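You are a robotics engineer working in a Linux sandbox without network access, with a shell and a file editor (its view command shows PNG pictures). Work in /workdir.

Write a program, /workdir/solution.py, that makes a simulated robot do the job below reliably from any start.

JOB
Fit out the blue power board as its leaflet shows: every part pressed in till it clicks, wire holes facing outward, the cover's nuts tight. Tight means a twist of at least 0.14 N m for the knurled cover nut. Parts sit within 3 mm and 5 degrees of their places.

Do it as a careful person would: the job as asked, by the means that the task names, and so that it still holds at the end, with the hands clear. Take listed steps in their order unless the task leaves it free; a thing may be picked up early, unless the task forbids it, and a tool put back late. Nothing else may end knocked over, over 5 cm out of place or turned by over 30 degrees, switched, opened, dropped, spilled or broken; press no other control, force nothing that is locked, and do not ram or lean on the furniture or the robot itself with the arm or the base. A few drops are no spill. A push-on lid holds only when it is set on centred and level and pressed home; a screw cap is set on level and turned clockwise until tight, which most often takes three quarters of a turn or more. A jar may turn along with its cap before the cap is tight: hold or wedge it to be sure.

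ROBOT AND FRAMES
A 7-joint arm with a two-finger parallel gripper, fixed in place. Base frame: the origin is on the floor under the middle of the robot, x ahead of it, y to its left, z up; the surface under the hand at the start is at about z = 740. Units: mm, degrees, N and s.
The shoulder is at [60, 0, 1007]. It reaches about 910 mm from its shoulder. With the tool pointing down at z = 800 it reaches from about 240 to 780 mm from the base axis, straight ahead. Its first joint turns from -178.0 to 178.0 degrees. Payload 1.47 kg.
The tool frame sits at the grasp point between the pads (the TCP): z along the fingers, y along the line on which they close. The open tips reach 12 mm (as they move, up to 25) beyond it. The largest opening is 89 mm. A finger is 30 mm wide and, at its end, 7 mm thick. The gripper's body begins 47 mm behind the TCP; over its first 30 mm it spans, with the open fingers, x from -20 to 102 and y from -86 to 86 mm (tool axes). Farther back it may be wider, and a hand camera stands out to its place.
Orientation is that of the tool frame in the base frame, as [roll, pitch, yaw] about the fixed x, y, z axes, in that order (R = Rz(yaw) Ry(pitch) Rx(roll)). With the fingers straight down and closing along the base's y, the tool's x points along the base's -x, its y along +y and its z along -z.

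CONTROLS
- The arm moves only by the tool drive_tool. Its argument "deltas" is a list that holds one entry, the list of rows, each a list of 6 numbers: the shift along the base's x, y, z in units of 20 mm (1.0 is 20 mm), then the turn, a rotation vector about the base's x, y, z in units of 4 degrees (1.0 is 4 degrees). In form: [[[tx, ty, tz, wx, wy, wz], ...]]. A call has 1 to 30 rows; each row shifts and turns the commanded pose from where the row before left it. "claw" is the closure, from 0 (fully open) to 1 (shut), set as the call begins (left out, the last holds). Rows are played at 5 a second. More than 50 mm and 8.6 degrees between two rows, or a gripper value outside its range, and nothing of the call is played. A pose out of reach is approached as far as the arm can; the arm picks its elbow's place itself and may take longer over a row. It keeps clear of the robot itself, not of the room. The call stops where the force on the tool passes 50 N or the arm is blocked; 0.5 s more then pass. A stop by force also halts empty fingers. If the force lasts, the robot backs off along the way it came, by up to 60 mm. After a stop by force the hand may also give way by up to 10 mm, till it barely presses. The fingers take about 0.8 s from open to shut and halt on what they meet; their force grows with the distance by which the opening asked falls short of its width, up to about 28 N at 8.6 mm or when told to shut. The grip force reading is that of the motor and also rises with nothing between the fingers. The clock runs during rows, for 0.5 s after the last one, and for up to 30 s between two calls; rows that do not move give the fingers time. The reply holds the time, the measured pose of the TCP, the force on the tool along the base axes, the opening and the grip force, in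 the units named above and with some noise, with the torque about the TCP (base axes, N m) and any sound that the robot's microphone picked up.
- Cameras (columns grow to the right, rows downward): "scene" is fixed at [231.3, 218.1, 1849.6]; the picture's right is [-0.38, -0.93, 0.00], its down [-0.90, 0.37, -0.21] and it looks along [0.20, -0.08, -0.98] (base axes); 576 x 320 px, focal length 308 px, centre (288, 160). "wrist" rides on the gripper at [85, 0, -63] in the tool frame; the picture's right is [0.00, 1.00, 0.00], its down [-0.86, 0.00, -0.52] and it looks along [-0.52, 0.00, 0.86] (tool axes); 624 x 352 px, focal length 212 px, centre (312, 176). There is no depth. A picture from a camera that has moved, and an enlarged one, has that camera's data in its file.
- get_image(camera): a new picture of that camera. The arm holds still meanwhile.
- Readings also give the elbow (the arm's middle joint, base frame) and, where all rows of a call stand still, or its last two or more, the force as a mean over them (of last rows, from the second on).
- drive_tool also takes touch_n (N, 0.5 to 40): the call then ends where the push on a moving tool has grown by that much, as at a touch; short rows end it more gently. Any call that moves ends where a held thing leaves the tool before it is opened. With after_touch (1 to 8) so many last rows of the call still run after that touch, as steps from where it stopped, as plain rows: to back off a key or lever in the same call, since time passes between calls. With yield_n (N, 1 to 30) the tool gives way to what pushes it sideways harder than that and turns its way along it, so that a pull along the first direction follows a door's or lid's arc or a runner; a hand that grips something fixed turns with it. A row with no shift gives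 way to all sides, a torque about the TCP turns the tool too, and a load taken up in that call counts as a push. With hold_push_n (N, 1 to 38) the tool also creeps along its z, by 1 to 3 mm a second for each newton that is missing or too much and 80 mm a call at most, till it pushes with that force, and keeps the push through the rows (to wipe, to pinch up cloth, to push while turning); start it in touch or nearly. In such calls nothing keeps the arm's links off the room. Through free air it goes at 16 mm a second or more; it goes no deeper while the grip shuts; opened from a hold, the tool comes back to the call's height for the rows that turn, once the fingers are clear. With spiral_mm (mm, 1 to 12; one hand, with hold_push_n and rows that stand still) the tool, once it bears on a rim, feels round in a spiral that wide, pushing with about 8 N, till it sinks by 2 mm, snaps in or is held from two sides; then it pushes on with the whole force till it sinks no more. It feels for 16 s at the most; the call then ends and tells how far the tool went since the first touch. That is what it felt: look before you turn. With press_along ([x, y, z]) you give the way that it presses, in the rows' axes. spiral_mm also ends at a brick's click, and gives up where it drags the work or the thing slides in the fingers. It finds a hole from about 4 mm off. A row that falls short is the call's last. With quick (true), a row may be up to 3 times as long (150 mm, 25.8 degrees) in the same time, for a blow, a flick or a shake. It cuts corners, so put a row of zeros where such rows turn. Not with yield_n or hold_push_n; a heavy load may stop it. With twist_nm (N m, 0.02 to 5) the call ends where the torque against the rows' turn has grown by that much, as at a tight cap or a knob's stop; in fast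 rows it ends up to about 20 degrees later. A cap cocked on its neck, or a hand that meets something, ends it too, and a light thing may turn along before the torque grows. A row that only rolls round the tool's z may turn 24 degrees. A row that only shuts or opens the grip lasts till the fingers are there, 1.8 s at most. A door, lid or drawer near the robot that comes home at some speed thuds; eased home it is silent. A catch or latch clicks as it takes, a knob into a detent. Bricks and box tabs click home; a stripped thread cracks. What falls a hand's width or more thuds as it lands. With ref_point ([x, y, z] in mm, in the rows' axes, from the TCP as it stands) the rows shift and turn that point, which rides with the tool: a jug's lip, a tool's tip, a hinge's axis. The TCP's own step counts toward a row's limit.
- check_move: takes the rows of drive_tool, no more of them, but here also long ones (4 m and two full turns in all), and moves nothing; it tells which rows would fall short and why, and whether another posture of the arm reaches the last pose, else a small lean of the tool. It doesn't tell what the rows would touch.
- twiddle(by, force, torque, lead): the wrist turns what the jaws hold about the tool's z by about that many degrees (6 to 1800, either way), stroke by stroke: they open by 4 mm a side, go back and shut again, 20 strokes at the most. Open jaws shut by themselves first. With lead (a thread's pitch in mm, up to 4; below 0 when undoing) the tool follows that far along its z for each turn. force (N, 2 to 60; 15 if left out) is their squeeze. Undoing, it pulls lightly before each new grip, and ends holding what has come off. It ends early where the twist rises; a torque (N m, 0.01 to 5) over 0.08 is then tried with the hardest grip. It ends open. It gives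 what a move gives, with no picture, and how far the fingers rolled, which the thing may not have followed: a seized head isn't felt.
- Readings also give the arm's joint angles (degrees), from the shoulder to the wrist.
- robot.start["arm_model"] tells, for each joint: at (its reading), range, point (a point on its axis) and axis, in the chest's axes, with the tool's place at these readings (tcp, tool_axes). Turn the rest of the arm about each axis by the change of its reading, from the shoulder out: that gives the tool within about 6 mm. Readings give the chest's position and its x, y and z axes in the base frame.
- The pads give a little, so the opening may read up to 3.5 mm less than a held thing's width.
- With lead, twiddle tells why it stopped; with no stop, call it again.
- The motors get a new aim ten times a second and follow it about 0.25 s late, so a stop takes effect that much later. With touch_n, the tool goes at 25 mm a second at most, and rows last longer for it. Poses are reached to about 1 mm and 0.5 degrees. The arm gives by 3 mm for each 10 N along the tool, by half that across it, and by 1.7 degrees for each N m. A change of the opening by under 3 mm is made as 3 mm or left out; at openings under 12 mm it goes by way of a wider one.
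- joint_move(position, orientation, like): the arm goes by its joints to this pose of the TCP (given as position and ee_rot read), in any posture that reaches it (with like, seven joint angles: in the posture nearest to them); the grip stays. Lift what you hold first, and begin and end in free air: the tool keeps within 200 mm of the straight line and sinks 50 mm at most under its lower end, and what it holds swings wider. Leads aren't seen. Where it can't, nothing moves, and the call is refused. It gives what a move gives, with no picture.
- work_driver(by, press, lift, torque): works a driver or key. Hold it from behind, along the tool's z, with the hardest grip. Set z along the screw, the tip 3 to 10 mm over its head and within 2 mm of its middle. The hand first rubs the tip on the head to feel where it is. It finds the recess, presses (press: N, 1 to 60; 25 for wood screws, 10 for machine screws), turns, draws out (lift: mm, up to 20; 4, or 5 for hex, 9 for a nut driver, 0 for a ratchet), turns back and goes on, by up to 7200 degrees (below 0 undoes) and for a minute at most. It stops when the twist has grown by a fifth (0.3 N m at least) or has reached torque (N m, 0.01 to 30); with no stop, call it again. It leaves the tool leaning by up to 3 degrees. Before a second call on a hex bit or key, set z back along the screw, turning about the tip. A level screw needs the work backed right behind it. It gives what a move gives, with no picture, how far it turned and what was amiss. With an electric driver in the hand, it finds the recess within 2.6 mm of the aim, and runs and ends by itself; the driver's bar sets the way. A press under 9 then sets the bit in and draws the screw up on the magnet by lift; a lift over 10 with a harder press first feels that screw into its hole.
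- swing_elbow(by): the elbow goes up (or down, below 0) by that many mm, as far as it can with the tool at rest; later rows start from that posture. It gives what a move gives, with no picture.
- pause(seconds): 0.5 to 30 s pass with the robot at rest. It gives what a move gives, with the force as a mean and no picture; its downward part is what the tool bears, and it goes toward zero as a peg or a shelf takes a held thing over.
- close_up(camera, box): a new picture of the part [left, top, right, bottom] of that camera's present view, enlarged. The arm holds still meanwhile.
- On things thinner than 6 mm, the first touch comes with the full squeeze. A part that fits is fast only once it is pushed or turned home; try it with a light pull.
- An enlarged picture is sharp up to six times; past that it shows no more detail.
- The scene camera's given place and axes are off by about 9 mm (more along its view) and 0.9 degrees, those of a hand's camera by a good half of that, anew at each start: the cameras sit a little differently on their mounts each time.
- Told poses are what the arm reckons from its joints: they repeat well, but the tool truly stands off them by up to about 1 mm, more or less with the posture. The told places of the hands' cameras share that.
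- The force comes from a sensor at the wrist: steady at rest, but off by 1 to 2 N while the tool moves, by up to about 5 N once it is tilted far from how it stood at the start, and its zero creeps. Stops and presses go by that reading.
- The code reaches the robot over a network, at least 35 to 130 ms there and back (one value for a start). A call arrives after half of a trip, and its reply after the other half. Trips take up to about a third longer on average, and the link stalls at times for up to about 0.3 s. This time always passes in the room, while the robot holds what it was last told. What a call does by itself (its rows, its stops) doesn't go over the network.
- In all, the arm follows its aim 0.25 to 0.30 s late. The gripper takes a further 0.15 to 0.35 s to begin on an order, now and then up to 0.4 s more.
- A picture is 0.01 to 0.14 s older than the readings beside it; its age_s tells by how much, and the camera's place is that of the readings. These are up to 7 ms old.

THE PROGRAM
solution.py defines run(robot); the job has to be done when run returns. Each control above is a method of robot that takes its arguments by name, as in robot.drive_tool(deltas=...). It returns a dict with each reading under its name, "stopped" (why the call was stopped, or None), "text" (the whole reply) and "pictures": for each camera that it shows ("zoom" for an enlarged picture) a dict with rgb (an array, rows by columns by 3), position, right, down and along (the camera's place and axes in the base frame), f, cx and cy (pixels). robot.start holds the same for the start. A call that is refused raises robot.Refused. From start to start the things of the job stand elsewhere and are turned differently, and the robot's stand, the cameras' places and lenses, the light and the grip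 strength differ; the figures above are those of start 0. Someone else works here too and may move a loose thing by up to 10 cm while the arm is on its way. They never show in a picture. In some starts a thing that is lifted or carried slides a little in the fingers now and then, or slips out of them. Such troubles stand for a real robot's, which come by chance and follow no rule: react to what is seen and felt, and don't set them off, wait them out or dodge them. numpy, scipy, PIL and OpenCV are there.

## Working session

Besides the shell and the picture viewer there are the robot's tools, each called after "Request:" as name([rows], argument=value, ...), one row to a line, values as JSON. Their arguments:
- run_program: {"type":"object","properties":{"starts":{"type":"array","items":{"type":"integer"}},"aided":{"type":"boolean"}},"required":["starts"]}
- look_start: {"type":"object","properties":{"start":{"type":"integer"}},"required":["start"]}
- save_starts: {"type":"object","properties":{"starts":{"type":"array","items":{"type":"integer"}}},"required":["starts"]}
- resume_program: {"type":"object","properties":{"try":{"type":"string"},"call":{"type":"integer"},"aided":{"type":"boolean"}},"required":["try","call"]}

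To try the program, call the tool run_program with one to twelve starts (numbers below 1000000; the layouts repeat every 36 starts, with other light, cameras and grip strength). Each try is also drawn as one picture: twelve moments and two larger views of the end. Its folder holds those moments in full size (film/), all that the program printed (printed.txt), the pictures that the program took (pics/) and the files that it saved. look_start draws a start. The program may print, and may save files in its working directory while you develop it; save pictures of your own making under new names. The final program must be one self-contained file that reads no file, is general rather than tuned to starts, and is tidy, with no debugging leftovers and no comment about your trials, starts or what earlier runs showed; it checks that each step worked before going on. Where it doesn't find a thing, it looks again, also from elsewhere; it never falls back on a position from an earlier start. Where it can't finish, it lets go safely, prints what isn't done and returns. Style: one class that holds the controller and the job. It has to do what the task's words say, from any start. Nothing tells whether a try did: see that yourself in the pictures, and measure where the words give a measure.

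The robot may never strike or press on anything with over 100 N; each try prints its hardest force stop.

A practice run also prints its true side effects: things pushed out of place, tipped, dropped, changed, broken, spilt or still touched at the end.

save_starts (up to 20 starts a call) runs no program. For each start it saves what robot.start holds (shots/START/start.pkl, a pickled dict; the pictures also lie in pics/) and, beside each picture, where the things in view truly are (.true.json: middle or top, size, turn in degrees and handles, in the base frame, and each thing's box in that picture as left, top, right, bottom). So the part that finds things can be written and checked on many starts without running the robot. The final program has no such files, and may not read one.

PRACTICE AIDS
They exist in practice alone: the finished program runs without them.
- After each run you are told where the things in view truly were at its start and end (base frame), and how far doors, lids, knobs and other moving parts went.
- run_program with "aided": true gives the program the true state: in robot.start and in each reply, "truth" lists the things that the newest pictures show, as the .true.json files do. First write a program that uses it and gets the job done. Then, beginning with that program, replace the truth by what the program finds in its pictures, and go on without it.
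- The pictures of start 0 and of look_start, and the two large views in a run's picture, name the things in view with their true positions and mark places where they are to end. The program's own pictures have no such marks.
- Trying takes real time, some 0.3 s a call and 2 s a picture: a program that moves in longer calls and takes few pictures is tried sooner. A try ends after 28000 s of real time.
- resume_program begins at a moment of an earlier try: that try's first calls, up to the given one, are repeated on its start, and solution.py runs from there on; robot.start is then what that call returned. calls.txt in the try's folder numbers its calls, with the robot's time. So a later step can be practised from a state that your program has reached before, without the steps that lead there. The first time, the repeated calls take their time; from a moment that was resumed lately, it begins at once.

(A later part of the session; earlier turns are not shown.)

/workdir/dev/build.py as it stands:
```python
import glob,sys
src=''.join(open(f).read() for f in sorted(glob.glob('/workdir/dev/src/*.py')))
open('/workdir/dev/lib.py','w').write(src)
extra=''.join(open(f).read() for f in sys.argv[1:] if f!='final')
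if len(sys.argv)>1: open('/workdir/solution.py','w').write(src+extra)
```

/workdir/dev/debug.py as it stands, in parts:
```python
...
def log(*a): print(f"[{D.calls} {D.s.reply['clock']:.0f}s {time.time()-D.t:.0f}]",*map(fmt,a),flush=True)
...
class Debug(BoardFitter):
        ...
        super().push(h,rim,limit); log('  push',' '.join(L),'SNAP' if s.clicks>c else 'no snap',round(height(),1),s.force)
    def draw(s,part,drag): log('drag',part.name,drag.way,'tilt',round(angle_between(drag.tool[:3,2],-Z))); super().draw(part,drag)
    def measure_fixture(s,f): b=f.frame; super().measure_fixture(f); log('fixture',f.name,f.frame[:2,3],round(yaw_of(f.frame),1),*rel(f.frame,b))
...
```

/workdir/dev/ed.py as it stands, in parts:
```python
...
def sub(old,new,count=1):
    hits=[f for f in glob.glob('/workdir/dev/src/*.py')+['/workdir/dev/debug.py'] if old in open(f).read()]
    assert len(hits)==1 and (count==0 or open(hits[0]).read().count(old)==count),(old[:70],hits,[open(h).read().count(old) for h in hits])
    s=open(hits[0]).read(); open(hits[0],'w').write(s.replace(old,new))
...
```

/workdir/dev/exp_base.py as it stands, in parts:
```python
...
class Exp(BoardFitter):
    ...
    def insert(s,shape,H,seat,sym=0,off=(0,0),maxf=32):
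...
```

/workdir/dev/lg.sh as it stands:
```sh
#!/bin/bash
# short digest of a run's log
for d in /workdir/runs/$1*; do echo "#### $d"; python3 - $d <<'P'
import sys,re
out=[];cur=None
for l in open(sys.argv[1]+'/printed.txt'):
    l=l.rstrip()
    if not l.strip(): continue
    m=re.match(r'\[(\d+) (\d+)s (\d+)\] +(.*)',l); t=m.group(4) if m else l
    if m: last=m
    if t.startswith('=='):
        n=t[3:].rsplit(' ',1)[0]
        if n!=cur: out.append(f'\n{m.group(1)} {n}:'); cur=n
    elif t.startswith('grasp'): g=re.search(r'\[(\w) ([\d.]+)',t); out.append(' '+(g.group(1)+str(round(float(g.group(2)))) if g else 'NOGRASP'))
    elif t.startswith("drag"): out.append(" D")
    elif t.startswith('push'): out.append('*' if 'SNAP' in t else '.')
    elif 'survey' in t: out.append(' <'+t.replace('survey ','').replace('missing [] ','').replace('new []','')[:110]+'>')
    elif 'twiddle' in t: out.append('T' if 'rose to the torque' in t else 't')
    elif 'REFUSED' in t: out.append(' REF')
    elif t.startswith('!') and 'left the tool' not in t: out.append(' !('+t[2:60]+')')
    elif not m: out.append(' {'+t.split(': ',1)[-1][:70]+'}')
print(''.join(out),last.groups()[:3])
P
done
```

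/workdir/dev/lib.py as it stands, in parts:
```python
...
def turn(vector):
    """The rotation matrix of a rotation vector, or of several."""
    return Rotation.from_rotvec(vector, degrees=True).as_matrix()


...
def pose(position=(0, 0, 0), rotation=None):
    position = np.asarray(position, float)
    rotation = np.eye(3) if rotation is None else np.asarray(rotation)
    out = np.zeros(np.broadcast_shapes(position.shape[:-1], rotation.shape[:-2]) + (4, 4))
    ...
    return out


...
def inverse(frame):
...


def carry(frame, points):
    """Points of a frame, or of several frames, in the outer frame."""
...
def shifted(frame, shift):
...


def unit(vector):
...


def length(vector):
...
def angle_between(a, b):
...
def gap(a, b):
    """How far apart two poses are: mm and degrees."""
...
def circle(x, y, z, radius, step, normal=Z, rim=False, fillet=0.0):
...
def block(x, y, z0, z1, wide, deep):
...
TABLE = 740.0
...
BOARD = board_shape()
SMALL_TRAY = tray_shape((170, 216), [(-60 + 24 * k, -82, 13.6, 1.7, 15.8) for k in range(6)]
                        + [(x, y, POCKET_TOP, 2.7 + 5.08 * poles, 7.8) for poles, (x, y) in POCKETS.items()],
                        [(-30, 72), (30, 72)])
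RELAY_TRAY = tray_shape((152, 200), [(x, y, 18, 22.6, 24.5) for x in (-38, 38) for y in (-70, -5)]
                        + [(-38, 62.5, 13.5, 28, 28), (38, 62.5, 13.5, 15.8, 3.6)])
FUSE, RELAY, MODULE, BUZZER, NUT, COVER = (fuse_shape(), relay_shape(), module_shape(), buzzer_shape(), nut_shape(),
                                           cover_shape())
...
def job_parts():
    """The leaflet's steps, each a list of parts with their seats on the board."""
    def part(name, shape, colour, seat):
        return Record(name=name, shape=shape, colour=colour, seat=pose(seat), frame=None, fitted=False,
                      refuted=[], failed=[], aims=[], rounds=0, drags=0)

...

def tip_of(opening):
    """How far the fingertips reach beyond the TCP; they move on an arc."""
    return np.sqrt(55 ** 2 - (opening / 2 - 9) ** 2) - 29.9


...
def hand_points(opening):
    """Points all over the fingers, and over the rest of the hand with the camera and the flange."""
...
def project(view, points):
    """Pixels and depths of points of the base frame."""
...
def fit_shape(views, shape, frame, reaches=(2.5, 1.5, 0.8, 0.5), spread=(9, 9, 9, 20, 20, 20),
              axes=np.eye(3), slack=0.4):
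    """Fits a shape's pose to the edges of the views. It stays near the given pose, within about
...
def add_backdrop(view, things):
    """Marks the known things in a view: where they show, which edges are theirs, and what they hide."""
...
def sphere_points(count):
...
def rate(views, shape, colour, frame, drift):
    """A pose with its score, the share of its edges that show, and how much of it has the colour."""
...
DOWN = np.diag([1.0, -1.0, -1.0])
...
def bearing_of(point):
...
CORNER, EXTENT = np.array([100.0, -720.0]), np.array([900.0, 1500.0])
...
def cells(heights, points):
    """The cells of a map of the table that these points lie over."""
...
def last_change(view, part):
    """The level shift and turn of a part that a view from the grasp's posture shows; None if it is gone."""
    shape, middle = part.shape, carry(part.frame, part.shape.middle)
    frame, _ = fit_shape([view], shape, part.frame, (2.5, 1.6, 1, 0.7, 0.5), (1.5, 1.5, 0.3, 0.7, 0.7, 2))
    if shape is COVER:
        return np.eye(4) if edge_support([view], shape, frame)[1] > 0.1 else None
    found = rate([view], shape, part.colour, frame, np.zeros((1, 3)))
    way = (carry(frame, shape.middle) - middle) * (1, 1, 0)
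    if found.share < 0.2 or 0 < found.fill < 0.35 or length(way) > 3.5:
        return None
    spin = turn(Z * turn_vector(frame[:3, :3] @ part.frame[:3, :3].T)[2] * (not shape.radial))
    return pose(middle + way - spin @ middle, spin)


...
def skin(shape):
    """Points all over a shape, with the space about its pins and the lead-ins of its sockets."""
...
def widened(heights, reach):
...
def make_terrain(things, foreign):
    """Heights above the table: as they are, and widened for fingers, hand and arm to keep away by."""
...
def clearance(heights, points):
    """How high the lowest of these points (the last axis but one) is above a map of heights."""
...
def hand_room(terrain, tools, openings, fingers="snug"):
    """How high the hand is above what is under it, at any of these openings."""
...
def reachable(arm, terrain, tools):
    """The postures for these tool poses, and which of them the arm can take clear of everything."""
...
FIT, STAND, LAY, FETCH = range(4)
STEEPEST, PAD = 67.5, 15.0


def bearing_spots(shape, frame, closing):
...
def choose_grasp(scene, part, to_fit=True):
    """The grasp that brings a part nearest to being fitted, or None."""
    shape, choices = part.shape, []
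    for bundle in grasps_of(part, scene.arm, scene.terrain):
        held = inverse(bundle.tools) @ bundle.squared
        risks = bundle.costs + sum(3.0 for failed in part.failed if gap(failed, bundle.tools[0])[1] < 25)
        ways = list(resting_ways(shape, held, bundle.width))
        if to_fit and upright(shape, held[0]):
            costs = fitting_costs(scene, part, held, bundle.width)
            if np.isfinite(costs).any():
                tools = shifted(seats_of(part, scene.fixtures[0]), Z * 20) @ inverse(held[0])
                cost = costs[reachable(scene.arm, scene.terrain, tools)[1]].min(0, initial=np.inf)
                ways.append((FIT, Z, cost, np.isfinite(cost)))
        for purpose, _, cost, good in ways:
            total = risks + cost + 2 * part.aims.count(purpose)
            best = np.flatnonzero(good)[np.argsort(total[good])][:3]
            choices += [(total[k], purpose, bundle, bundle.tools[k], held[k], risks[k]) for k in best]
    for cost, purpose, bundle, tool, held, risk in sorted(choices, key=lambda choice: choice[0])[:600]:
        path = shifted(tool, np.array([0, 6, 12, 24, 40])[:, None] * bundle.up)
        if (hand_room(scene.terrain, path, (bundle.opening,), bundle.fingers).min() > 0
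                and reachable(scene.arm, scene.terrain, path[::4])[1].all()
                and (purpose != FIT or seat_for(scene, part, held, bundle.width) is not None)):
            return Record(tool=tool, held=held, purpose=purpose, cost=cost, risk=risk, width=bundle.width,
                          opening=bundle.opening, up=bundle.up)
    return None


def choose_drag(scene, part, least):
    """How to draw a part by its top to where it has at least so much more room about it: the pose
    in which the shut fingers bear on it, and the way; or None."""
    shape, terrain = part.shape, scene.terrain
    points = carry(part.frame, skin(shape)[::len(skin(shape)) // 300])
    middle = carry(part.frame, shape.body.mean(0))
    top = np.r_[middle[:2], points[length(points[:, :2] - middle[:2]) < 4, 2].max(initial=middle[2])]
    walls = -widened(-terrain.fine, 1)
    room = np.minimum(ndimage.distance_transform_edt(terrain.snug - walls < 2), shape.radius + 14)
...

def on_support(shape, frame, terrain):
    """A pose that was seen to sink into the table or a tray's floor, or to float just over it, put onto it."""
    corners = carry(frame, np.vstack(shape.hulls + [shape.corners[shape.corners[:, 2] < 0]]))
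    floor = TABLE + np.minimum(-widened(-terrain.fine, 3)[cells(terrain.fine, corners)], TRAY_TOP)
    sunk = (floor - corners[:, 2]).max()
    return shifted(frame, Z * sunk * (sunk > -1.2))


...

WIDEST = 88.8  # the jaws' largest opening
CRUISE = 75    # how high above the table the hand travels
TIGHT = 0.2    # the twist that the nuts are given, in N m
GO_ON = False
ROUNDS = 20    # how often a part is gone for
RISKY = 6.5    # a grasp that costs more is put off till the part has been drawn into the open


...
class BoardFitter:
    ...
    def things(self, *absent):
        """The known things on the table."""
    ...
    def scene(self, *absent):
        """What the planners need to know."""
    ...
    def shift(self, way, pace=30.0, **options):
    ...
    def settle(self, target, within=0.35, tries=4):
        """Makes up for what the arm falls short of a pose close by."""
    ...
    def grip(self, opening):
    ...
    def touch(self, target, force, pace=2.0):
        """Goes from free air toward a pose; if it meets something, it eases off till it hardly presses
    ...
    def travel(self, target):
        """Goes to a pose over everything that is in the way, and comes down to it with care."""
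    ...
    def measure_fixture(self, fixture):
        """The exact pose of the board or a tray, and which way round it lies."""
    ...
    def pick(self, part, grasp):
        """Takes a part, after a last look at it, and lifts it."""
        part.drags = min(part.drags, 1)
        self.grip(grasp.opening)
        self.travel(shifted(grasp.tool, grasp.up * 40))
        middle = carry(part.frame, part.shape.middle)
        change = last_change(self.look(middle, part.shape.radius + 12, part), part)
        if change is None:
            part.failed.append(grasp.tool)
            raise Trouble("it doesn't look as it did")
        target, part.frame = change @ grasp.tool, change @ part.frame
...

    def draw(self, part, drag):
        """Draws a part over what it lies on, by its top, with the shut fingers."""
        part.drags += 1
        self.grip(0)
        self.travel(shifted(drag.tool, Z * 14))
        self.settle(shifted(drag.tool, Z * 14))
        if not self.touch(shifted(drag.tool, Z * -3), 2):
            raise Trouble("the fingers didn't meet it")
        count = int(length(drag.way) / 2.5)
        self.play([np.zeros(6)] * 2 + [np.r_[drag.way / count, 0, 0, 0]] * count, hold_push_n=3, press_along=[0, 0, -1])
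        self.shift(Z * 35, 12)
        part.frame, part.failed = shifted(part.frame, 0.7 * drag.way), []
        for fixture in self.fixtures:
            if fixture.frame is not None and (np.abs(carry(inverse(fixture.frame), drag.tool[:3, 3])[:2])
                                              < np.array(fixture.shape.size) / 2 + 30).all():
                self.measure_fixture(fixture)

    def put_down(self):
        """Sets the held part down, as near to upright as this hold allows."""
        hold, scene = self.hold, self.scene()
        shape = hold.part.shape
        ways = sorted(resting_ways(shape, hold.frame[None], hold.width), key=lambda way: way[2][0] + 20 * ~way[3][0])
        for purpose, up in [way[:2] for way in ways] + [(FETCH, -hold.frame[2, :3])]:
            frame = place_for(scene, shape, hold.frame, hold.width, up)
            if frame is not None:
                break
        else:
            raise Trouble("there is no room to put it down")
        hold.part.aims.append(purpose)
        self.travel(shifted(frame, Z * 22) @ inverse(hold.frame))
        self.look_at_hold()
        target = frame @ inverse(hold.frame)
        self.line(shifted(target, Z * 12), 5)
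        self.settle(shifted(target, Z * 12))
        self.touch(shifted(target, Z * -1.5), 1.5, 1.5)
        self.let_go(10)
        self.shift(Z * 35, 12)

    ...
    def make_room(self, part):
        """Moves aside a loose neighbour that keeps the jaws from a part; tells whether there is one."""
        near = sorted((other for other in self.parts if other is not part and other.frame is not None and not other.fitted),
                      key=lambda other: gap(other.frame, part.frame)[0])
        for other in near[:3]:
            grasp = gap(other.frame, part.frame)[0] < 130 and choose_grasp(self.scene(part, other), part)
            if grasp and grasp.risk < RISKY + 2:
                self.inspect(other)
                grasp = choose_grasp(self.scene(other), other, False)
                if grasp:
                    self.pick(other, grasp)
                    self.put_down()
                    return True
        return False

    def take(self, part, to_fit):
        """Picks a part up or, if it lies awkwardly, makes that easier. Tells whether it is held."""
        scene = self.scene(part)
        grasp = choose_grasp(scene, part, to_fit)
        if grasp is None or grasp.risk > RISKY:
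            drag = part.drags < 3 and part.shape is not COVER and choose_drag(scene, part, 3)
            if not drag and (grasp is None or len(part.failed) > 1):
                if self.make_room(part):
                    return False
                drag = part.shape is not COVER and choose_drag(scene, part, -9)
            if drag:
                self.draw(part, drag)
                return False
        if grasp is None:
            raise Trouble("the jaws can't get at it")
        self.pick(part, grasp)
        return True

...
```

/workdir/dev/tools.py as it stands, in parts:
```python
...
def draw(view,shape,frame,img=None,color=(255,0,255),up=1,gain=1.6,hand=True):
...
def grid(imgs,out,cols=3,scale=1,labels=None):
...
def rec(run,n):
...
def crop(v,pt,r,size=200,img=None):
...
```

```bash
cd /workdir; bash dev/lg.sh 023; cd dev; export OMP_NUM_THREADS=1 OPENBLAS_NUM_THREADS=1; python3 build.py; cat > t.py <<'E'
from tools import *
ims=[]
parts={p.name:p for s in job_parts() for p in s}
for n in (37,43,45):
    d=rec('023_start3',n); v=d.views[0]; p=parts[d.name]; p.frame=d.prior
    th=[Record(name=k,shape=parts[k].shape if k in parts else {'board':BOARD,'small tray':SMALL_TRAY,'relay tray':RELAY_TRAY}[k],frame=f,colour=parts[k].colour if k in parts else None) for k,f in d.things.items() if k!=d.name]
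    add_backdrop(v,th)
    frame,_=fit_shape([v],p.shape,p.frame,(2.5,1.6,1,.7,.5),(1.5,1.5,.3,.7,.7,2))
    f=rate([v],p.shape,p.colour,frame,np.zeros((1,3)))
    print(n,f.share,f.fill,frame[:3,3]-p.frame[:3,3])
    ims.append(draw(v,p.shape,frame))
grid(ims,'/tmp/a.png',3,.7)
E
python3 t.py
```

```text
#### /workdir/runs/023_start12
 <x001 >
78 purple fuse: L11 F10 REF.*
186 orange fuse: L11 F10 REF.*
299 brown fuse: L16 D K15 L12 REF REF F10.*
489 red fuse: F7* {blue fuse, yellow fuse, cover, left nut, right nut, black relay, grey } ('535', '772', '947')
#### /workdir/runs/023_start14
 <x001 >
76 yellow fuse: F13 D L14 F11*
207 blue fuse: F13 D {the fingers didn't meet it} L13 F10 F9.*
386 red fuse: L17 D F12 D {the fingers didn't meet it} L18 D F19 {the jaws didn't get it} L24 D F13 D L18 {the jaws didn't get it} {purple fuse, orange fuse, brown fuse, red fuse, cover, left nut, right} ('565', '818', '932')
#### /workdir/runs/023_start27
 <x001 >
69 purple fuse: NOGRASP D NOGRASP D L14 F6*
202 orange fuse: L19 D L19 D {the fingers didn't meet it} L18 D L19 F9.*
398 brown fuse: L11 F10*
496 red fuse: L15 {red fuse, blue fuse, yellow fuse, cover, left nut, right nut, black re} ('533', '760', '909')
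#### /workdir/runs/023_start3
 <x001 >
81 purple fuse: F9.*
146 orange fuse: L13 {it doesn't look as it did} L13 F10.*
283 brown fuse: L14 F9.*
406 red fuse: L14 F9 {it doesn't look as it did} F12 {it doesn't look as it did} L13 F9 {it doesn't look as it did} F12 {it doesn't look as it did} {red fuse, blue fuse, yellow fuse, cover, left nut, right nut, black re} ('556', '798', '919')
37 0.7573376735613724 0.07843773 [-0.41 -0.    0.01]
43 0.8439745587986481 0.21976511 [-0.04 -0.41 -0.01]
45 0.851179954461224 0.29224187 [-0.52 -0.3  -0.  ]
```

View /tmp/a.png

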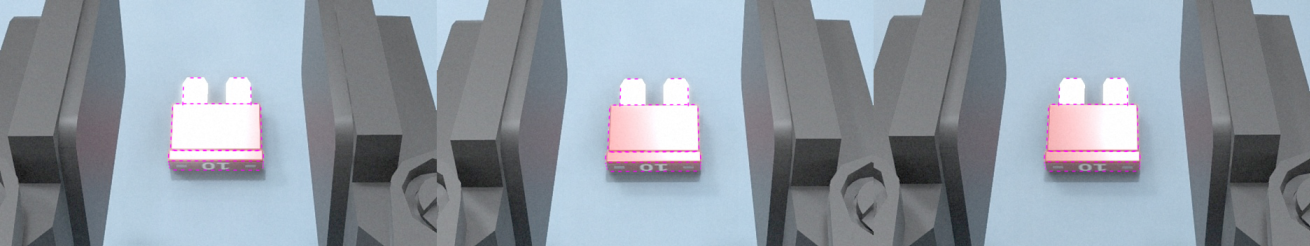

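```bash
cd /workdir; grep -E "insp |grasp|drag|shut|jaws|meet" runs/023_start14/printed.txt | sed -n 1,60p | cut -c1-170
```

```text
[86 120s 200] x002 insp yellow fuse [592.2 -161.7 747.4] up [1 -0.01 0.02] low 4.59 sc 104.18 0.57 0.83 lead 49.95 shade [-0 -0.74 0.53]
[86 120s 202] grasp yellow fuse [F 12.9 risk 10.5 tilt 67 w 19 31.6 jaws [0 -1 0]]
[86 120s 202] drag yellow fuse [32 0 0] tilt 22
[87 125s 206]   shut 0 [0.1 0.1 -0.2]
[115 163s 248] x003 insp yellow fuse [593.3 -161.8 748.3] up [1 0 0.04] low 5.79 sc 133.53 0.72 0.88 lead 61.52 shade [0.01 -0.77 0.53]
[126 175s 260] x004 insp yellow fuse [592.9 -161.9 747.7] up [1 -0.01 0.04] low 5.01 sc 88.12 0.74 0.63 lead 57.47 shade [-0.01 -0.75 0.54]
[126 175s 262] grasp yellow fuse [L 14 risk 5 tilt 30 w 19 28.1 jaws [0 1 0]]
[141 202s 287]   shut 18.4 [0.1 -0.3 0.5]
[170 238s 326] x008 insp yellow fuse [352.3 -313.4 741.8] up [1 0 0.04] low -0.73 sc 133.93 0.74 0.84 lead 78.47 shade [0.14 -1.42 0.42]
[170 238s 329] grasp yellow fuse [F 11.1 risk 6.7 tilt 64 w 19 29 jaws [0 -1 0]]
[186 266s 352]   shut 19.2 [-0.1 0.4 0.7]
[221 314s 409] x013 insp blue fuse [703.7 -140.7 744.8] up [0.94 0.14 0.31] low 0.58 sc 119.78 0.68 0.88 lead 61.66 shade [-0.38 0.45 0.19]
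[221 314s 411] grasp blue fuse [F 12.8 risk 9.6 tilt 53 w 19 28 jaws [0 -1 -0]]
[221 314s 411] drag blue fuse [0 32 0] tilt 22
[222 320s 413]   shut 0 [0.2 0.5 0.1]
blue fuse: the fingers didn't meet it
[240 344s 435] x014 insp blue fuse [703.5 -141 744] up [0.95 0.17 0.25] low -0.29 sc 110.59 0.64 0.82 lead 54.17 shade [-0.45 0.49 0.19]
[240 344s 437] grasp blue fuse [L 13.2 risk 4.2 tilt 12 w 19 29 jaws [0 1 0]]
[254 371s 454]   shut 19.2 [-0 0.1 0.3]
[280 403s 486] x018 insp blue fuse [351.3 -311.7 742.5] up [1 -0 0.02] low -0.21 sc 95.11 0.58 0.79 lead 53.35 shade [-0.49 0.5 0.21]
[280 403s 489] grasp blue fuse [F 10.5 risk 6.4 tilt 67 w 19 29 jaws [0 -1 0]]
[290 426s 504]   shut 19.2 [0.2 -0.2 -0.1]
[318 460s 543] x022 insp blue fuse [348.7 -317.6 741.6] up [1 -0 0.04] low -0.96 sc 136.1 0.72 0.88 lead 77.68 shade [-0.43 0.49 0.19]
[318 460s 546] grasp blue fuse [F 9.2 risk 5 tilt 67 w 19 29 jaws [-0 -1 -0]]
[333 483s 566]   shut 19.2 [-0.1 0 0.2]
[369 526s 634] x027 insp blue fuse [456 91.9 764.2] up [0.01 -0.1 1] low 14.11 sc 40 0.63 0.64 lead 17.7 shade [-0.57 0.54 -0.35]
[370 529s 636]   shut 0 [-0.4 0.1 -0.2]
[396 562s 673] x028 insp red fuse [611.6 -97.2 748.2] up [1 -0 0.05] low 5.78 sc 96.06 0.74 0.69 lead 55.79 shade [1 -0.1 0.47]
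[396 562s 675] grasp red fuse [L 16.9 risk 7.9 tilt 8 w 19 26 jaws [0 1 -0]]
[396 562s 675] drag red fuse [20.8 -12 0] tilt 22
[397 568s 678]   shut 0 [-0.1 -0.3 0.3]
[424 603s 717] x029 insp red fuse [612.8 -96.9 747.5] up [0.98 0.13 0.15] low 3.83 sc 99.11 0.55 0.88 lead 33.28 shade [1.07 -0.11 0.45]
[424 603s 720] grasp red fuse [F 12 risk 8.8 tilt 60 w 19 30.9 jaws [0 -1 0]]
[424 603s 720] drag red fuse [17.3 -10 0] tilt 22
[425 610s 725]   shut 0 [0.2 0.1 -0.1]
red fuse: the fingers didn't meet it
[438 629s 742] x030 insp red fuse [611.9 -97.2 748.3] up [1 0 0.03] low 5.77 sc 101.52 0.62 0.83 lead 31.69 shade [1.03 -0.1 0.44]
[438 629s 744] grasp red fuse [L 17.5 risk 8.3 tilt 0 w 19 25.9 jaws [-0 1 0]]
[438 629s 744] drag red fuse [20.8 -12 0] tilt 22
[439 634s 747]   shut 0 [-0 -0 -0]
[468 672s 787] x031 insp red fuse [612.3 -98.1 748.1] up [1 -0.02 0.06] low 5.55 sc 102.61 0.65 0.83 lead 44.31 shade [1.05 -0.11 0.45]
[468 672s 789] grasp red fuse [F 18.6 risk 14.1 tilt 60 w 19 31.8 jaws [-0 -1 0]]
[481 693s 806]   shut 0 [0.3 0.5 0.4]
red fuse: the jaws didn't get it
[495 711s 823] x033 insp red fuse [606.2 -102.7 748.1] up [1 -0.01 0.03] low 5.53 sc 103.85 0.67 0.88 lead 39.34 shade [1.07 -0.11 0.43]
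[495 711s 825] grasp red fuse [L 23.6 risk 14.6 tilt 0 w 18.9 28 jaws [-0 -0 -1]]
[495 711s 825] drag red fuse [23.2 -6.2 0] tilt 22
[496 716s 828]   shut 0 [-0.3 -0 -0.4]
[522 752s 866] x034 insp red fuse [607.9 -101.7 746.3] up [0.99 0 0.11] low 3.85 sc 74.32 0.53 0.8 lead 28.47 shade [1.05 -0.11 0.53]
[522 752s 868] grasp red fuse [F 13.4 risk 9.8 tilt 64 w 19 31.8 jaws [-0 -1 0]]
[522 752s 869] drag red fuse [19.3 -5.2 0] tilt 22
[523 758s 872]   shut 0 [0.2 0 0.4]
[551 793s 907] x035 insp red fuse [606.1 -103.2 748.3] up [1 -0.02 0.04] low 5.66 sc 101.59 0.65 0.82 lead 46.25 shade [1.07 -0.11 0.41]
[551 793s 909] grasp red fuse [L 18.4 risk 9.4 tilt 0 w 18.9 28 jaws [0 -0 -1]]
[565 818s 932]   shut 5.5 [-0.2 -0.2 0.3]
red fuse: the jaws didn't get it
```

```bash
cd /workdir; grep -E "insp |grasp|drag|shut|jaws|meet" runs/023_start27/printed.txt | sed -n 1,30p | cut -c1-170;  grep -E "insp |grasp|drag|shut|jaws|meet" runs/023_start12/printed.txt | sed -n 9,24p | cut -c1-170
```

```text
[75 107s 179] x002 insp purple fuse [530.8 -256.4 749] up [1 0 0.04] low 6.46 sc 112.03 0.8 0.82 lead 48.35 shade [0.33 0.56 0.42]
[75 107s 181] grasp purple fuse None
[75 107s 181] drag purple fuse [0 20 0] tilt 22
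[76 112s 184]   shut 0 [0.2 -0 -0.1]
[98 143s 218] x003 insp purple fuse [531.1 -251.3 748.9] up [1 0.01 0.05] low 6.37 sc 77.24 0.74 0.63 lead 43.62 shade [0.32 0.54 0.38]
[98 143s 220] grasp purple fuse None
[98 143s 220] drag purple fuse [0 16 0] tilt 22
[99 148s 224]   shut 0 [-0.2 -0.3 -0.3]
[125 182s 261] x004 insp purple fuse [530.7 -237.1 755.8] up [0.02 -0.01 -1] low 6.17 sc 103.68 0.72 0.95 lead 35.54 shade [0.38 0.65 -0.14]
[125 182s 263] grasp purple fuse [L 14.1 risk 4.1 tilt 52 w 19 28.2 jaws [-0 -1 0]]
[138 203s 280]   shut 18.4 [-0.1 -0.2 -0.3]
[164 234s 315] x008 insp purple fuse [368.8 286 742.4] up [1 0 0.05] low -0.06 sc 116.27 0.77 0.73 lead 72.01 shade [0.26 0.46 -0]
[164 234s 317] grasp purple fuse [F 6 risk 4.5 tilt 67 w 19 29 jaws [0 -1 0]]
[177 257s 336]   shut 19.1 [0.1 -0 0.5]
[210 300s 387] x013 insp orange fuse [482.2 -308.7 749.4] up [1 0 0.05] low 6.95 sc 110.82 0.79 0.83 lead 46.96 shade [0.59 -0.69 0.41]
[210 300s 390] grasp orange fuse [L 19.2 risk 10.2 tilt 0 w 18.9 28 jaws [-0 0 1]]
[210 300s 390] drag orange fuse [-32 0 0] tilt 22
[211 305s 393]   shut 0 [0.3 -0 -0.1]
[237 342s 426] x014 insp orange fuse [472.7 -309.9 747.9] up [0.84 0.54 0.08] low 0.85 sc 104.47 0.78 0.82 lead 33.4 shade [0.59 -0.75 0.42]
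[237 342s 427] grasp orange fuse [L 19.1 risk 10.1 tilt 38 w 18.9 28.8 jaws [0 0 1]]
[237 342s 427] drag orange fuse [-27 7.2 0] tilt 22
[238 347s 430]   shut 0 [-0 -0.1 0.3]
orange fuse: the fingers didn't meet it
[256 371s 452] x015 insp orange fuse [472.1 -310.4 746.9] up [0.86 0.51 0.07] low 0.13 sc 124.73 0.82 0.86 lead 61.32 shade [0.57 -0.74 0.46]
[256 371s 454] grasp orange fuse [L 18.4 risk 9.4 tilt 45 w 18.9 27.9 jaws [0 -0 -1]]
[256 371s 454] drag orange fuse [-27 7.2 0] tilt 22
[257 375s 456]   shut 0 [0.3 -0.2 0]
[281 409s 485] x016 insp orange fuse [471.6 -310.4 747.3] up [0.87 0.49 0.08] low 0.67 sc 108.73 0.79 0.78 lead 54.35 shade [0.59 -0.81 0.36]
[288 417s 494] x017 insp orange fuse [472.3 -309.7 746.9] up [0.87 0.49 0.08] low 0.28 sc 119.77 0.78 0.82 lead 61.34 shade [0.58 -0.82 0.46]
[288 417s 495] grasp orange fuse [L 19.4 risk 10.4 tilt 38 w 18.9 28.7 jaws [-0 -0 1]]
[194 280s 387] x012 insp orange fuse [609.7 163.7 742.3] up [1 0.01 0.04] low -0.24 sc 126.31 0.81 0.78 lead 74.16 shade [0.55 -0.58 0.43]
[194 280s 390] grasp orange fuse [L 11 risk 2 tilt 0 w 19 29 jaws [-0 1 -0]]
[204 302s 406]   shut 19.2 [0.1 -0.1 0.4]
[229 334s 441] x016 insp orange fuse [319.7 383.7 742.5] up [1 -0 0.04] low 0 sc 123.12 0.81 0.76 lead 72.93 shade [0.56 -0.77 0.42]
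[229 334s 443] grasp orange fuse [F 9.6 risk 5.7 tilt 67 w 19 29 jaws [-0 -1 -0]]
[244 359s 458]   shut 19.2 [0.2 0.3 0.4]
[282 416s 526] x021 insp orange fuse [342.2 141.3 763.6] up [0.01 -0.01 1] low 14.06 sc 49.44 0.75 0.68 lead 27.33 shade [0.63 -0.77 -0.17]
[283 419s 528]   shut 0 [0 0.2 -0.2]
[309 450s 566] x022 insp brown fuse [598.4 -134.4 748.3] up [1 -0.02 0.04] low 5.66 sc 124.66 0.73 0.87 lead 53.86 shade [0.31 -0.33 -0.25]
[309 450s 568] grasp brown fuse [L 15.8 risk 6.8 tilt 0 w 19 30.5 jaws [0 1 0]]
[309 450s 568] drag brown fuse [27.7 16 0] tilt 22
[310 455s 571]   shut 0 [0.1 0.5 -0.1]
[337 491s 613] x023 insp brown fuse [614.3 -126 756.6] up [0 -0 -1] low 7.12 sc 82.63 0.68 0.85 lead 28.12 shade [0.3 -0.33 -0.72]
[337 491s 615] grasp brown fuse [K 14.6 risk 1.1 tilt 0 w 5 15 jaws [1 0 0]]
[350 513s 633]   shut 3.8 [0.1 0 0.1]
[380 554s 681] x027 insp brown fuse [348.4 -316.3 749.7] up [-0 0.01 -1] low 0.1 sc 44.63 0.68 0.45 lead 98.5 shade [0.2 -0.16 -0.46]
```

```bash
cd /workdir/dev; cat > t.py <<'E'
from tools import *
ims=[];L=[]
parts={p.name:p for s in job_parts() for p in s}
for run,n in (('023_start14',2),('023_start14',13),('023_start14',28),('023_start14',33),('023_start27',2),('023_start27',13),('023_start27',14),('023_start12',22)):
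    d=rec(run,n)
    for v in d.views[:3]:
        ims.append(crop(v,carry(d.got,FUSE.middle),30,250,draw(v,FUSE,d.got))); L.append(f'{run[4:]} {n}')
grid(ims,'/tmp/a.png',6,1,L)
E
python3 t.py
```

```text
(no output)
```

View /tmp/a.png

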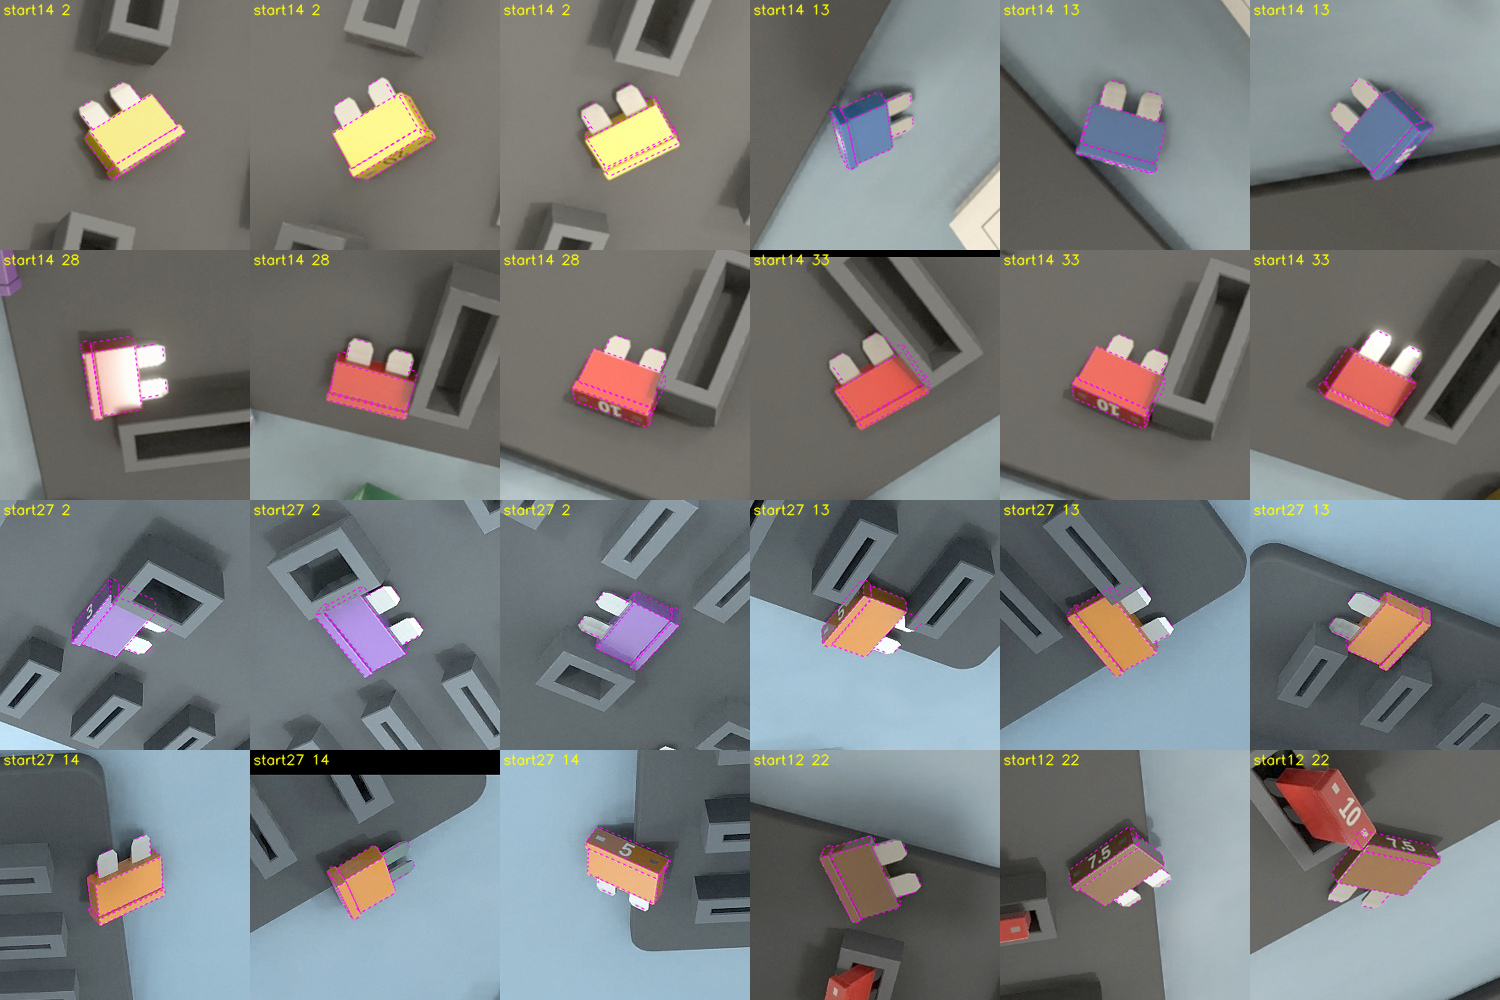

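```bash
cd /workdir/dev; cat ed.py; cat src/a_geom.py | sed -n 1,81p; cat p.py sim.py
```

```text
import glob
def sub(old,new,count=1):
    hits=[f for f in glob.glob('/workdir/dev/src/*.py')+['/workdir/dev/debug.py'] if old in open(f).read()]
    assert len(hits)==1 and (count==0 or open(hits[0]).read().count(old)==count),(old[:70],hits,[open(h).read().count(old) for h in hits])
    s=open(hits[0]).read(); open(hits[0],'w').write(s.replace(old,new))
def block(first,until,new):
    """replace from the text first up to (not including) the text until"""
    hits=[f for f in glob.glob('/workdir/dev/src/*.py')+['/workdir/dev/debug.py'] if first in open(f).read()]
    assert len(hits)==1,(first,hits); s=open(hits[0]).read(); assert s.count(first)==1,first
    a=s.index(first); b=len(s) if until is None else s.index(until,a+len(first)); open(hits[0],'w').write(s[:a]+new+s[b:])
"""Fits out the blue power board: fuses, cover, nuts, relays, buzzer, module and terminals."""
from functools import lru_cache
from types import SimpleNamespace as Record

import cv2
import numpy as np
from scipy import ndimage
from scipy.optimize import linear_sum_assignment
from scipy.spatial.transform import Rotation

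# ---------------------------------------------------------------- poses (4 x 4, mm and degrees)

X, Y, Z = np.eye(3)


def turn(vector):
    """The rotation matrix of a rotation vector, or of several."""
    return Rotation.from_rotvec(vector, degrees=True).as_matrix()


def turn_vector(matrix):
    return Rotation.from_matrix(matrix).as_rotvec(degrees=True)


def pose(position=(0, 0, 0), rotation=None):
    position = np.asarray(position, float)
    rotation = np.eye(3) if rotation is None else np.asarray(rotation)
    out = np.zeros(np.broadcast_shapes(position.shape[:-1], rotation.shape[:-2]) + (4, 4))
    out[..., :3, :3], out[..., :3, 3], out[..., 3, 3] = rotation, position, 1
    return out


def flat_pose(x, y, z, yaw):
    return pose((x, y, z), turn(Z * yaw))


def inverse(frame):
    return np.linalg.inv(frame)


def carry(frame, points):
    """Points of a frame, or of several frames, in the outer frame."""
    points = np.asarray(points, float)
    if points.ndim == 1:
        return frame[..., :3, :3] @ points + frame[..., :3, 3]
    if frame.ndim == 2:
        return points @ frame[:3, :3].T + frame[:3, 3]
    rows = frame[..., :3, :].reshape(-1, 4) @ np.vstack([points.T, np.ones(len(points))])
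    return np.swapaxes(rows.reshape(frame.shape[:-2] + (3, len(points))), -1, -2)


def shifted(frame, shift):
    return pose(frame[..., :3, 3] + shift, frame[..., :3, :3])


def unit(vector):
    return vector / np.maximum(np.linalg.norm(vector, axis=-1, keepdims=True), 1e-9)


def length(vector):
    return np.linalg.norm(vector, axis=-1)


def angle_between(a, b):
    return np.degrees(np.arccos(np.clip(np.sum(unit(a) * unit(b), -1), -1, 1)))


def yaw_of(frame):
    return np.degrees(np.arctan2(frame[..., 1, 0], frame[..., 0, 0]))


def gap(a, b):
    """How far apart two poses are: mm and degrees."""
    return length(a[:3, 3] - b[:3, 3]), length(turn_vector(a[:3, :3] @ b[:3, :3].T))


def aligning(a, b):
    """The smallest rotation that takes direction a to direction b."""
    return turn(unit(np.cross(a, b)) * angle_between(a, b))


from tools import *
start=pickle.load(open('/workdir/shots/0/start.pkl','rb')); arm=arm_record(start)
def world(k):
    w=pickle.load(open(f'/workdir/dev/w{k}.pkl','rb')); steps=job_parts(); parts=[p for s in steps for p in s]
    F=[Record(shape=sh,frame=f,colour=None) for sh,f in zip((BOARD,SMALL_TRAY,RELAY_TRAY),w['F'])]
    for p in parts: p.frame=w['parts'].get(p.name,w['cover'])
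    return F,parts,strangers(w['H'],F+parts)
if __name__=='__main__':
  for k in map(int,sys.argv[1:]):
    F,parts,fo=world(k); out=[]; t=time.time()
    for i,p in enumerate(parts):
        T=make_terrain(F+[q for q in parts if q is not p],fo); sc=Record(arm=arm,terrain=T,fixtures=F,joints=np.array([0,0,0,120,0,60,0.]))
        p.frame=on_support(p.shape,p.frame,T); V=viewpoints(sc,MOUNT,carry(p.frame,p.shape.middle),p.shape.radius,190,3) if p.colour else None
        if V is not None:
            E=[unit(carry(v,MOUNT[:3,3])-p.frame[:3,3]) for v in V]; m=min([angle_between(E[a],E[a-1]) for a in range(len(E))],default=0)
            if m<35: out.append('VIEW%d'%m)
        g=choose_grasp(sc,p); out.append(p.name[:2]+p.name.split()[-1][0]+':'+('NONE%s'%p.frame[:3,3].round().tolist() if g is None else 'FSLK'[g.purpose]+'%.1f'%(g.cost-4.5*g.purpose)))
        p.frame=F[0].frame@p.seat
    print(k,round(time.time()-t),' '.join(out),flush=True)
from p import *
for k in map(int,sys.argv[1:]):
    F,parts,fo=world(k); out=[]; t=time.time(); J=np.array([0,0,0,120,0,60,0.])
    if F[0].frame[:2,0]@unit(F[0].frame[:2,3])<-.5: parts[:6]=parts[:6][::-1]
    for p in parts:
        seq=''
        for r in range(6):
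            T=make_terrain(F+[q for q in parts if q is not p],fo); sc=Record(arm=arm,terrain=T,fixtures=F,joints=J); p.frame=on_support(p.shape,p.frame,T)
            g=choose_grasp(sc,p,p.shape is not BUZZER or leaning(p.frame))
            if g is None or g.risk>6.5:
                d=choose_drag(sc,p,3)
                if d:
                    seq+='D'; p.frame=shifted(p.frame,d.way); 
                    if p.shape is FUSE: up=p.frame[2,:3]; p.frame=pose(p.frame[:3,3],aligning(p.frame[:3,0]*np.sign(up[0]),Z)@p.frame[:3,:3]); p.frame[2,3]=740
                    continue
            if g is None: seq+='!'; break
            seq+='FSLK'[g.purpose]+('?' if g.risk>6.5 else '')
            if g.purpose==FIT:
                st=seat_for(sc,p,g.held,g.width); seq+='%d/%.0f'%(angle_between(g.held[:3,2],-Z),max(0,-hand_room(T,st@inverse(g.held),(g.width,))))
                if p.shape is FUSE: c=carry(inverse(g.held),(-15.7,0,tip_of(19))); seq+='z%.0f'%c[2]
                break
            ways=sorted(resting_ways(p.shape,g.held[None],g.width),key=lambda w:w[2][0]+20*~w[3][0]); purpose,up=ways[0][:2]
            f=place_for(sc,p.shape,g.held,g.width,up)
            if f is None: seq+='#'; break
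            if p.shape is BUZZER and purpose==STAND: f=f@pose((0,0,0),turn(X*29))
            if p.shape is FUSE: f=pose(f[:3,3],aligning(f[:3,:3]@unit(np.array([np.sign(up[0]),0,.04])),Z)@f[:3,:3])
            f=shifted(f,Z*(740-carry(f,np.vstack(p.shape.hulls+[p.shape.corners[p.shape.corners[:,2]<0]]))[:,2].min()))
            p.frame=f; p.aims.append(purpose)
        out.append(p.name[:2]+p.name.split()[-1][0]+':'+seq); p.frame=F[0].frame@p.seat
    print(k,round(time.time()-t),' '.join(out),flush=True)
```

```bash
cd /workdir/dev; cat > /tmp/e.py <<'E'
import sys; sys.path.insert(0,'/workdir/dev')
from ed import *
block('def choose_drag(scene, part, least):','def on_support(','''def roomier_ways(terrain, part, least):
    """Level shifts that take a part toward where it has at least so much more room, each with its worth."""
    shape = part.shape
    points = carry(part.frame, skin(shape)[::len(skin(shape)) // 300])
    middle, floor = carry(part.frame, shape.body.mean(0)), points[:, 2].min() - TABLE
    walls, ledge = (-widened(-terrain.fine, reach) for reach in (1, 5))
    room = np.minimum(ndimage.distance_transform_edt(terrain.snug < max(0, floor) + 3), shape.radius + 14)
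    spans = np.arange(0, 130, 4.0)
    for way in turn(Z * np.arange(0, 360, 15)[:, None])[:, :, 0]:
        above = clearance(walls, points + spans[:, None, None] * way)
        ends = middle + spans[:, None] * way
        inland = terrain.inland[cells(terrain.inland, ends)]
        free = np.logical_and.accumulate((above > min(0, above[0]) - 1) & (inland >= min(inland[0], 45)))
        worth = room[cells(room, ends)] - spans / 16 - np.maximum(0, length(ends[:, :2]) - 740) / 4
        worth[1:] -= 9 * np.logical_or.accumulate(ledge[cells(ledge, ends[1:])] < floor - 3)
        best = 2 + np.argmax(np.where(free, worth, -np.inf)[2:])
        if free[best] and worth[best] > worth[0] + least:
            yield worth[best], way * min(spans[best], 36)


def choose_shove(scene, part, least):
    """How to shove a part into the open with one finger of the open hand, which is rolled so that the
    other finger stays high: the pose to begin in, the hand's way and the part's; or None."""
    terrain, shape, choices = scene.terrain, part.shape, []
    points, middle = carry(part.frame, skin(shape)), carry(part.frame, shape.body.mean(0))
    top, crowded = points[length(points[:, :2] - middle[:2]) < 6, 2].max(), Record(**vars(terrain))
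    crowded.snug = terrain.snug.copy()
    for spread in sphere_points(14) * (1.8, 1.8, 0):
        np.maximum.at(crowded.snug, cells(crowded.snug, points + spread), (points[:, 2] - TABLE).astype(np.float32))
    holds = [(yaw, tilt, edge, side) for yaw in range(0, 360, 30) for side in (-1, 1)
             for tilt, edge in ((0, 0), (0, 12), (0, -12), (18, -15), (-18, 15), (38, -15), (-38, 15))]
    yaws, tilts, edges, sides = np.array(holds).T
    leaning_hands = turn(Z * yaws[:, None]) @ DOWN @ turn(X * 10 * sides[:, None]) @ turn(Y * tilts[:, None])
    tips = np.c_[edges, sides * (WIDEST / 2 + 3.5), np.full(len(holds), tip_of(WIDEST))]
    fitting = (leaning_hands[:, 0, 2] > -0.4) & (leaning_hands[:, 0, 2] < 0.2)
    for worth, way in sorted(roomier_ways(terrain, part, least), key=lambda pair: -pair[0])[:14]:
        hands, along = turn(Z * bearing_of(way)) @ leaning_hands[fitting], unit(way)
        rear = ((middle - points) @ along).max()
        for back in (5, 8, 13, 21):
            tools = pose(middle - along * (rear + back) - np.einsum("nij,nj->ni", hands, tips[fitting]), hands)
            path = shifted(tools[:, None], np.linspace(0, 1, 9)[:, None] * (way + along * back))
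            lift = 0.5 - np.minimum(hand_room(crowded, tools, (WIDEST,)), hand_room(terrain, path, (WIDEST,)).min(1))
            bite = np.minimum(top - middle[2] - lift, 6)
            costs = 1.5 * (6 - bite) - 3 * np.abs(along @ hands)[:, 1] + np.abs(edges[fitting]) / 10 + back / 8 - worth / 3
            choices += [(costs[k], shifted(tools[k], Z * lift[k]), way + along * (back - 3), way)
                        for k in np.flatnonzero(bite > 2.2)]
    for _, tool, stroke, way in sorted(choices, key=lambda choice: choice[0])[:300]:
        if reachable(scene.arm, terrain, shifted(tool, np.array([Z * 60, Z * 0, stroke])))[1].all():
            return Record(tool=tool, stroke=stroke, way=way)
    return None


''')
block('    def draw(self, part, drag):','    def put_down(self):','''    def shove(self, part, plan):
        """Shoves a part over what it lies on."""
        part.shoves += 1
        self.grip(WIDEST)
        self.travel(shifted(plan.tool, Z * 16))
        self.settle(shifted(plan.tool, Z * 16))
        self.touch(shifted(plan.tool, Z * -1.5), 2.5)
        first = self.tool
        self.shift(plan.stroke, 2.5, touch_n=3)
        short = length(plan.stroke) - gap(first, self.tool)[0]
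        self.shift(unit(plan.stroke) * -1.5)
        self.shift(Z * 35, 12)
        part.frame, part.failed = shifted(part.frame, unit(plan.way) * max(0, length(plan.way) - short)), []
        for fixture in self.fixtures:
            if fixture.frame is not None and (np.abs(carry(inverse(fixture.frame), part.frame[:3, 3])[:2])
                                              < np.array(fixture.shape.size) / 2 + 30).all():
                self.measure_fixture(fixture)

''')
sub('''            drag = part.drags < 3 and part.shape is not COVER and choose_drag(scene, part, 3)
            if not drag and (grasp is None or len(part.failed) > 1):
                if self.make_room(part):
                    return False
                drag = part.shape is not COVER and choose_drag(scene, part, -9)
            if drag:
                self.draw(part, drag)
                return False''','''            plan = part.shoves < 2 and part.shape is not COVER and choose_shove(scene, part, 3)
            if not plan and (grasp is None or len(part.failed) > 1):
                if self.make_room(part):
                    return False
                plan = part.shape is not COVER and choose_shove(scene, part, -12)
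            if plan:
                self.shove(part, plan)
                return False''')
sub('part.drags = min(part.drags, 1)','part.shoves = min(part.shoves, 1)')
sub('rounds=0, drags=0','rounds=0, shoves=0')
sub('''RISKY = 6.5    # a grasp that costs more is put off till the part has been drawn into the open
''','')
sub('''WIDEST = 88.8  # the jaws' largest opening
''','')
sub('''def tip_of(opening):''','''WIDEST = 88.8  # the jaws' largest opening


def tip_of(opening):''')
sub('''STEEPEST, PAD = 67.5, 15.0
''','''STEEPEST, PAD = 67.5, 15.0
RISKY = 8  # a grasp that costs more is put off till the part has been shoved into the open
''')
sub('''            total = risks + cost + 2 * part.aims.count(purpose)''','''            total = risks + cost + 2 * part.aims.count(purpose) + (risks > RISKY) * 2 * risks''')
sub('grasp.risk < RISKY + 2','grasp.risk < RISKY')
sub('''    if found.share < 0.2 or 0 < found.fill < 0.35 or length(way) > 3.5:''','''    if found.share < (0.45 if 0 < found.fill < 0.35 else 0.2) or length(way) > 3.5:''')
sub('''    def draw(s,part,drag): log('drag',part.name,drag.way,'tilt',round(angle_between(drag.tool[:3,2],-Z))); super().draw(part,drag)''','''    def shove(s,part,p): log('drag',part.name,p.way,p.stroke,'tilt',round(angle_between(p.tool[:3,2],-Z)),unit(p.way)@p.tool[:3,:3]); super().shove(part,p); log('  shoved to',carry(part.frame,part.shape.middle))''')
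E
python3 /tmp/e.py; python3 build.py; grep -n "def sphere_points" -A6 lib.py; grep -n "def bearing_of" -A3 lib.py; grep -n "^DOWN" lib.py; grep -n "def hand_down" -A4 lib.py; grep -n "def cells" -A8 lib.py
cat > t.py <<'E'
from p import *
ims=[];L=[]
for run,n in (('023_start14',2),('023_start14',13),('023_start14',28),('023_start14',33),('023_start27',2),('023_start27',13),('023_start27',14),('023_start12',22)):
    d=rec(run,n); parts={p.name:p for s in job_parts() for p in s}
    F=[Record(shape=sh,frame=d.things[k],colour=None) for k,sh in {'board':BOARD,'small tray':SMALL_TRAY,'relay tray':RELAY_TRAY}.items()]
    for k,p in parts.items(): p.frame=d.things.get(k)
    p=parts[d.name]; T=make_terrain(F+[q for q in parts.values() if q is not p and q.frame is not None],np.zeros((EXTENT/4).astype(int),np.float32))
    T.inland[:]=200
    p.frame=on_support(FUSE,d.got,T); sc=Record(arm=arm,terrain=T,fixtures=F,joints=np.array([0,0,0,120,0,60,0.]))
    g=choose_grasp(sc,p); t=time.time(); s=choose_shove(sc,p,3) or choose_shove(sc,p,-12)
    print(run,n,g and ('FSLK'[g.purpose],round(g.risk,1)),s and (s.way,s.stroke,angle_between(s.tool[:3,2],-Z).round(),unit(s.way)@s.tool[:3,:3],carry(s.tool,hand_points(89)[0])[:,2].min()-740),round(time.time()-t,1))
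    v=d.views[0]; im=draw(v,FUSE,p.frame)
    if s:
        for k,c in ((0,(0,255,0)),(1,(255,0,0))):
            P=carry(shifted(s.tool,k*s.stroke),hand_points(89)[0]); P=P[P[:,2]<P[:,2].min()+5]
            for q in project(v,P)[0]: cv2.circle(im,tuple(q.astype(int).tolist()),1,c,-1)
    ims.append(crop(v,carry(d.got,FUSE.middle),42,330,im)); L.append(f'{run[4:]} {n}')
grid(ims,'/tmp/a.png',4,1,L)
E
python3 t.py
```

```text
708:def sphere_points(count):
709-    k = np.arange(count) + 0.5
710-    z, a = 1 - 2 * k / count, np.pi * (1 + 5 ** 0.5) * k
711-    return np.c_[np.sqrt(1 - z * z) * np.cos(a), np.sqrt(1 - z * z) * np.sin(a), z]
712-
713-
714-def edge_worth(shape, index, contour):
885:def bearing_of(point):
886-    return np.degrees(np.arctan2(point[..., 1], point[..., 0]))
887-
888-
877:DOWN = np.diag([1.0, -1.0, -1.0])
880:def hand_down(yaw):
881-    """The fingers straight down, with the camera toward that bearing."""
882-    return turn(Z * yaw) @ DOWN
883-
884-
988:def cells(heights, points):
989-    """The cells of a map of the table that these points lie over."""
990-    scale = heights.shape[0] / EXTENT[0]
991-    return tuple(np.clip(((points[..., k] - CORNER[k]) * scale + 0.5).astype(np.int32), 0, heights.shape[k] - 1)
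992-                 for k in range(2))
993-
994-
995-def mosaic(views, feature, cell, z):
996-    """The mean over the views of a feature's image on the level z, and how many views see each cell."""
023_start14 2 ('L', np.float64(5.3)) (array([32.,  0.,  0.]), array([37.,  0.,  0.]), np.float64(10.0), array([0.  , 0.98, 0.17]), np.float64(6.5)) 0.9
023_start14 13 ('L', np.float64(3.6)) (array([ 9.32, 34.77,  0.  ]), array([ 9.84, 36.71,  0.  ]), np.float64(39.0), array([-0.11, -0.98,  0.14]), np.float64(2.8480512959581574)) 3.5
023_start14 28 ('L', np.float64(7.9)) (array([  9.32, -34.77,   0.  ]), array([  9.84, -36.71,   0.  ]), np.float64(10.0), array([0.  , 0.98, 0.17]), np.float64(6.5)) 3.7
023_start14 33 ('L', np.float64(14.6)) None 7.6
023_start27 2 None (array([-4.  , -6.93,  0.  ]), array([-5.  , -8.66,  0.  ]), np.float64(21.0), array([0.05, 0.98, 0.17]), np.float64(6.7589477893438925)) 2.6
023_start27 13 ('L', np.float64(10.2)) (array([-24.,   0.,   0.]), array([-29.,   0.,   0.]), np.float64(10.0), array([-1.,  0.,  0.]), np.float64(6.5)) 2.1
023_start27 14 ('L', np.float64(10.1)) (array([ -0., -36.,   0.]), array([ -0., -41.,   0.]), np.float64(10.0), array([-0.5 ,  0.85,  0.15]), np.float64(8.027200526412003)) 3.2
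023_start12 22 ('L', np.float64(6.8)) (array([30.91,  8.28,  0.  ]), array([40.57, 10.87,  0.  ]), np.float64(10.0), array([-0.5 ,  0.85,  0.15]), np.float64(6.5)) 1.4
```

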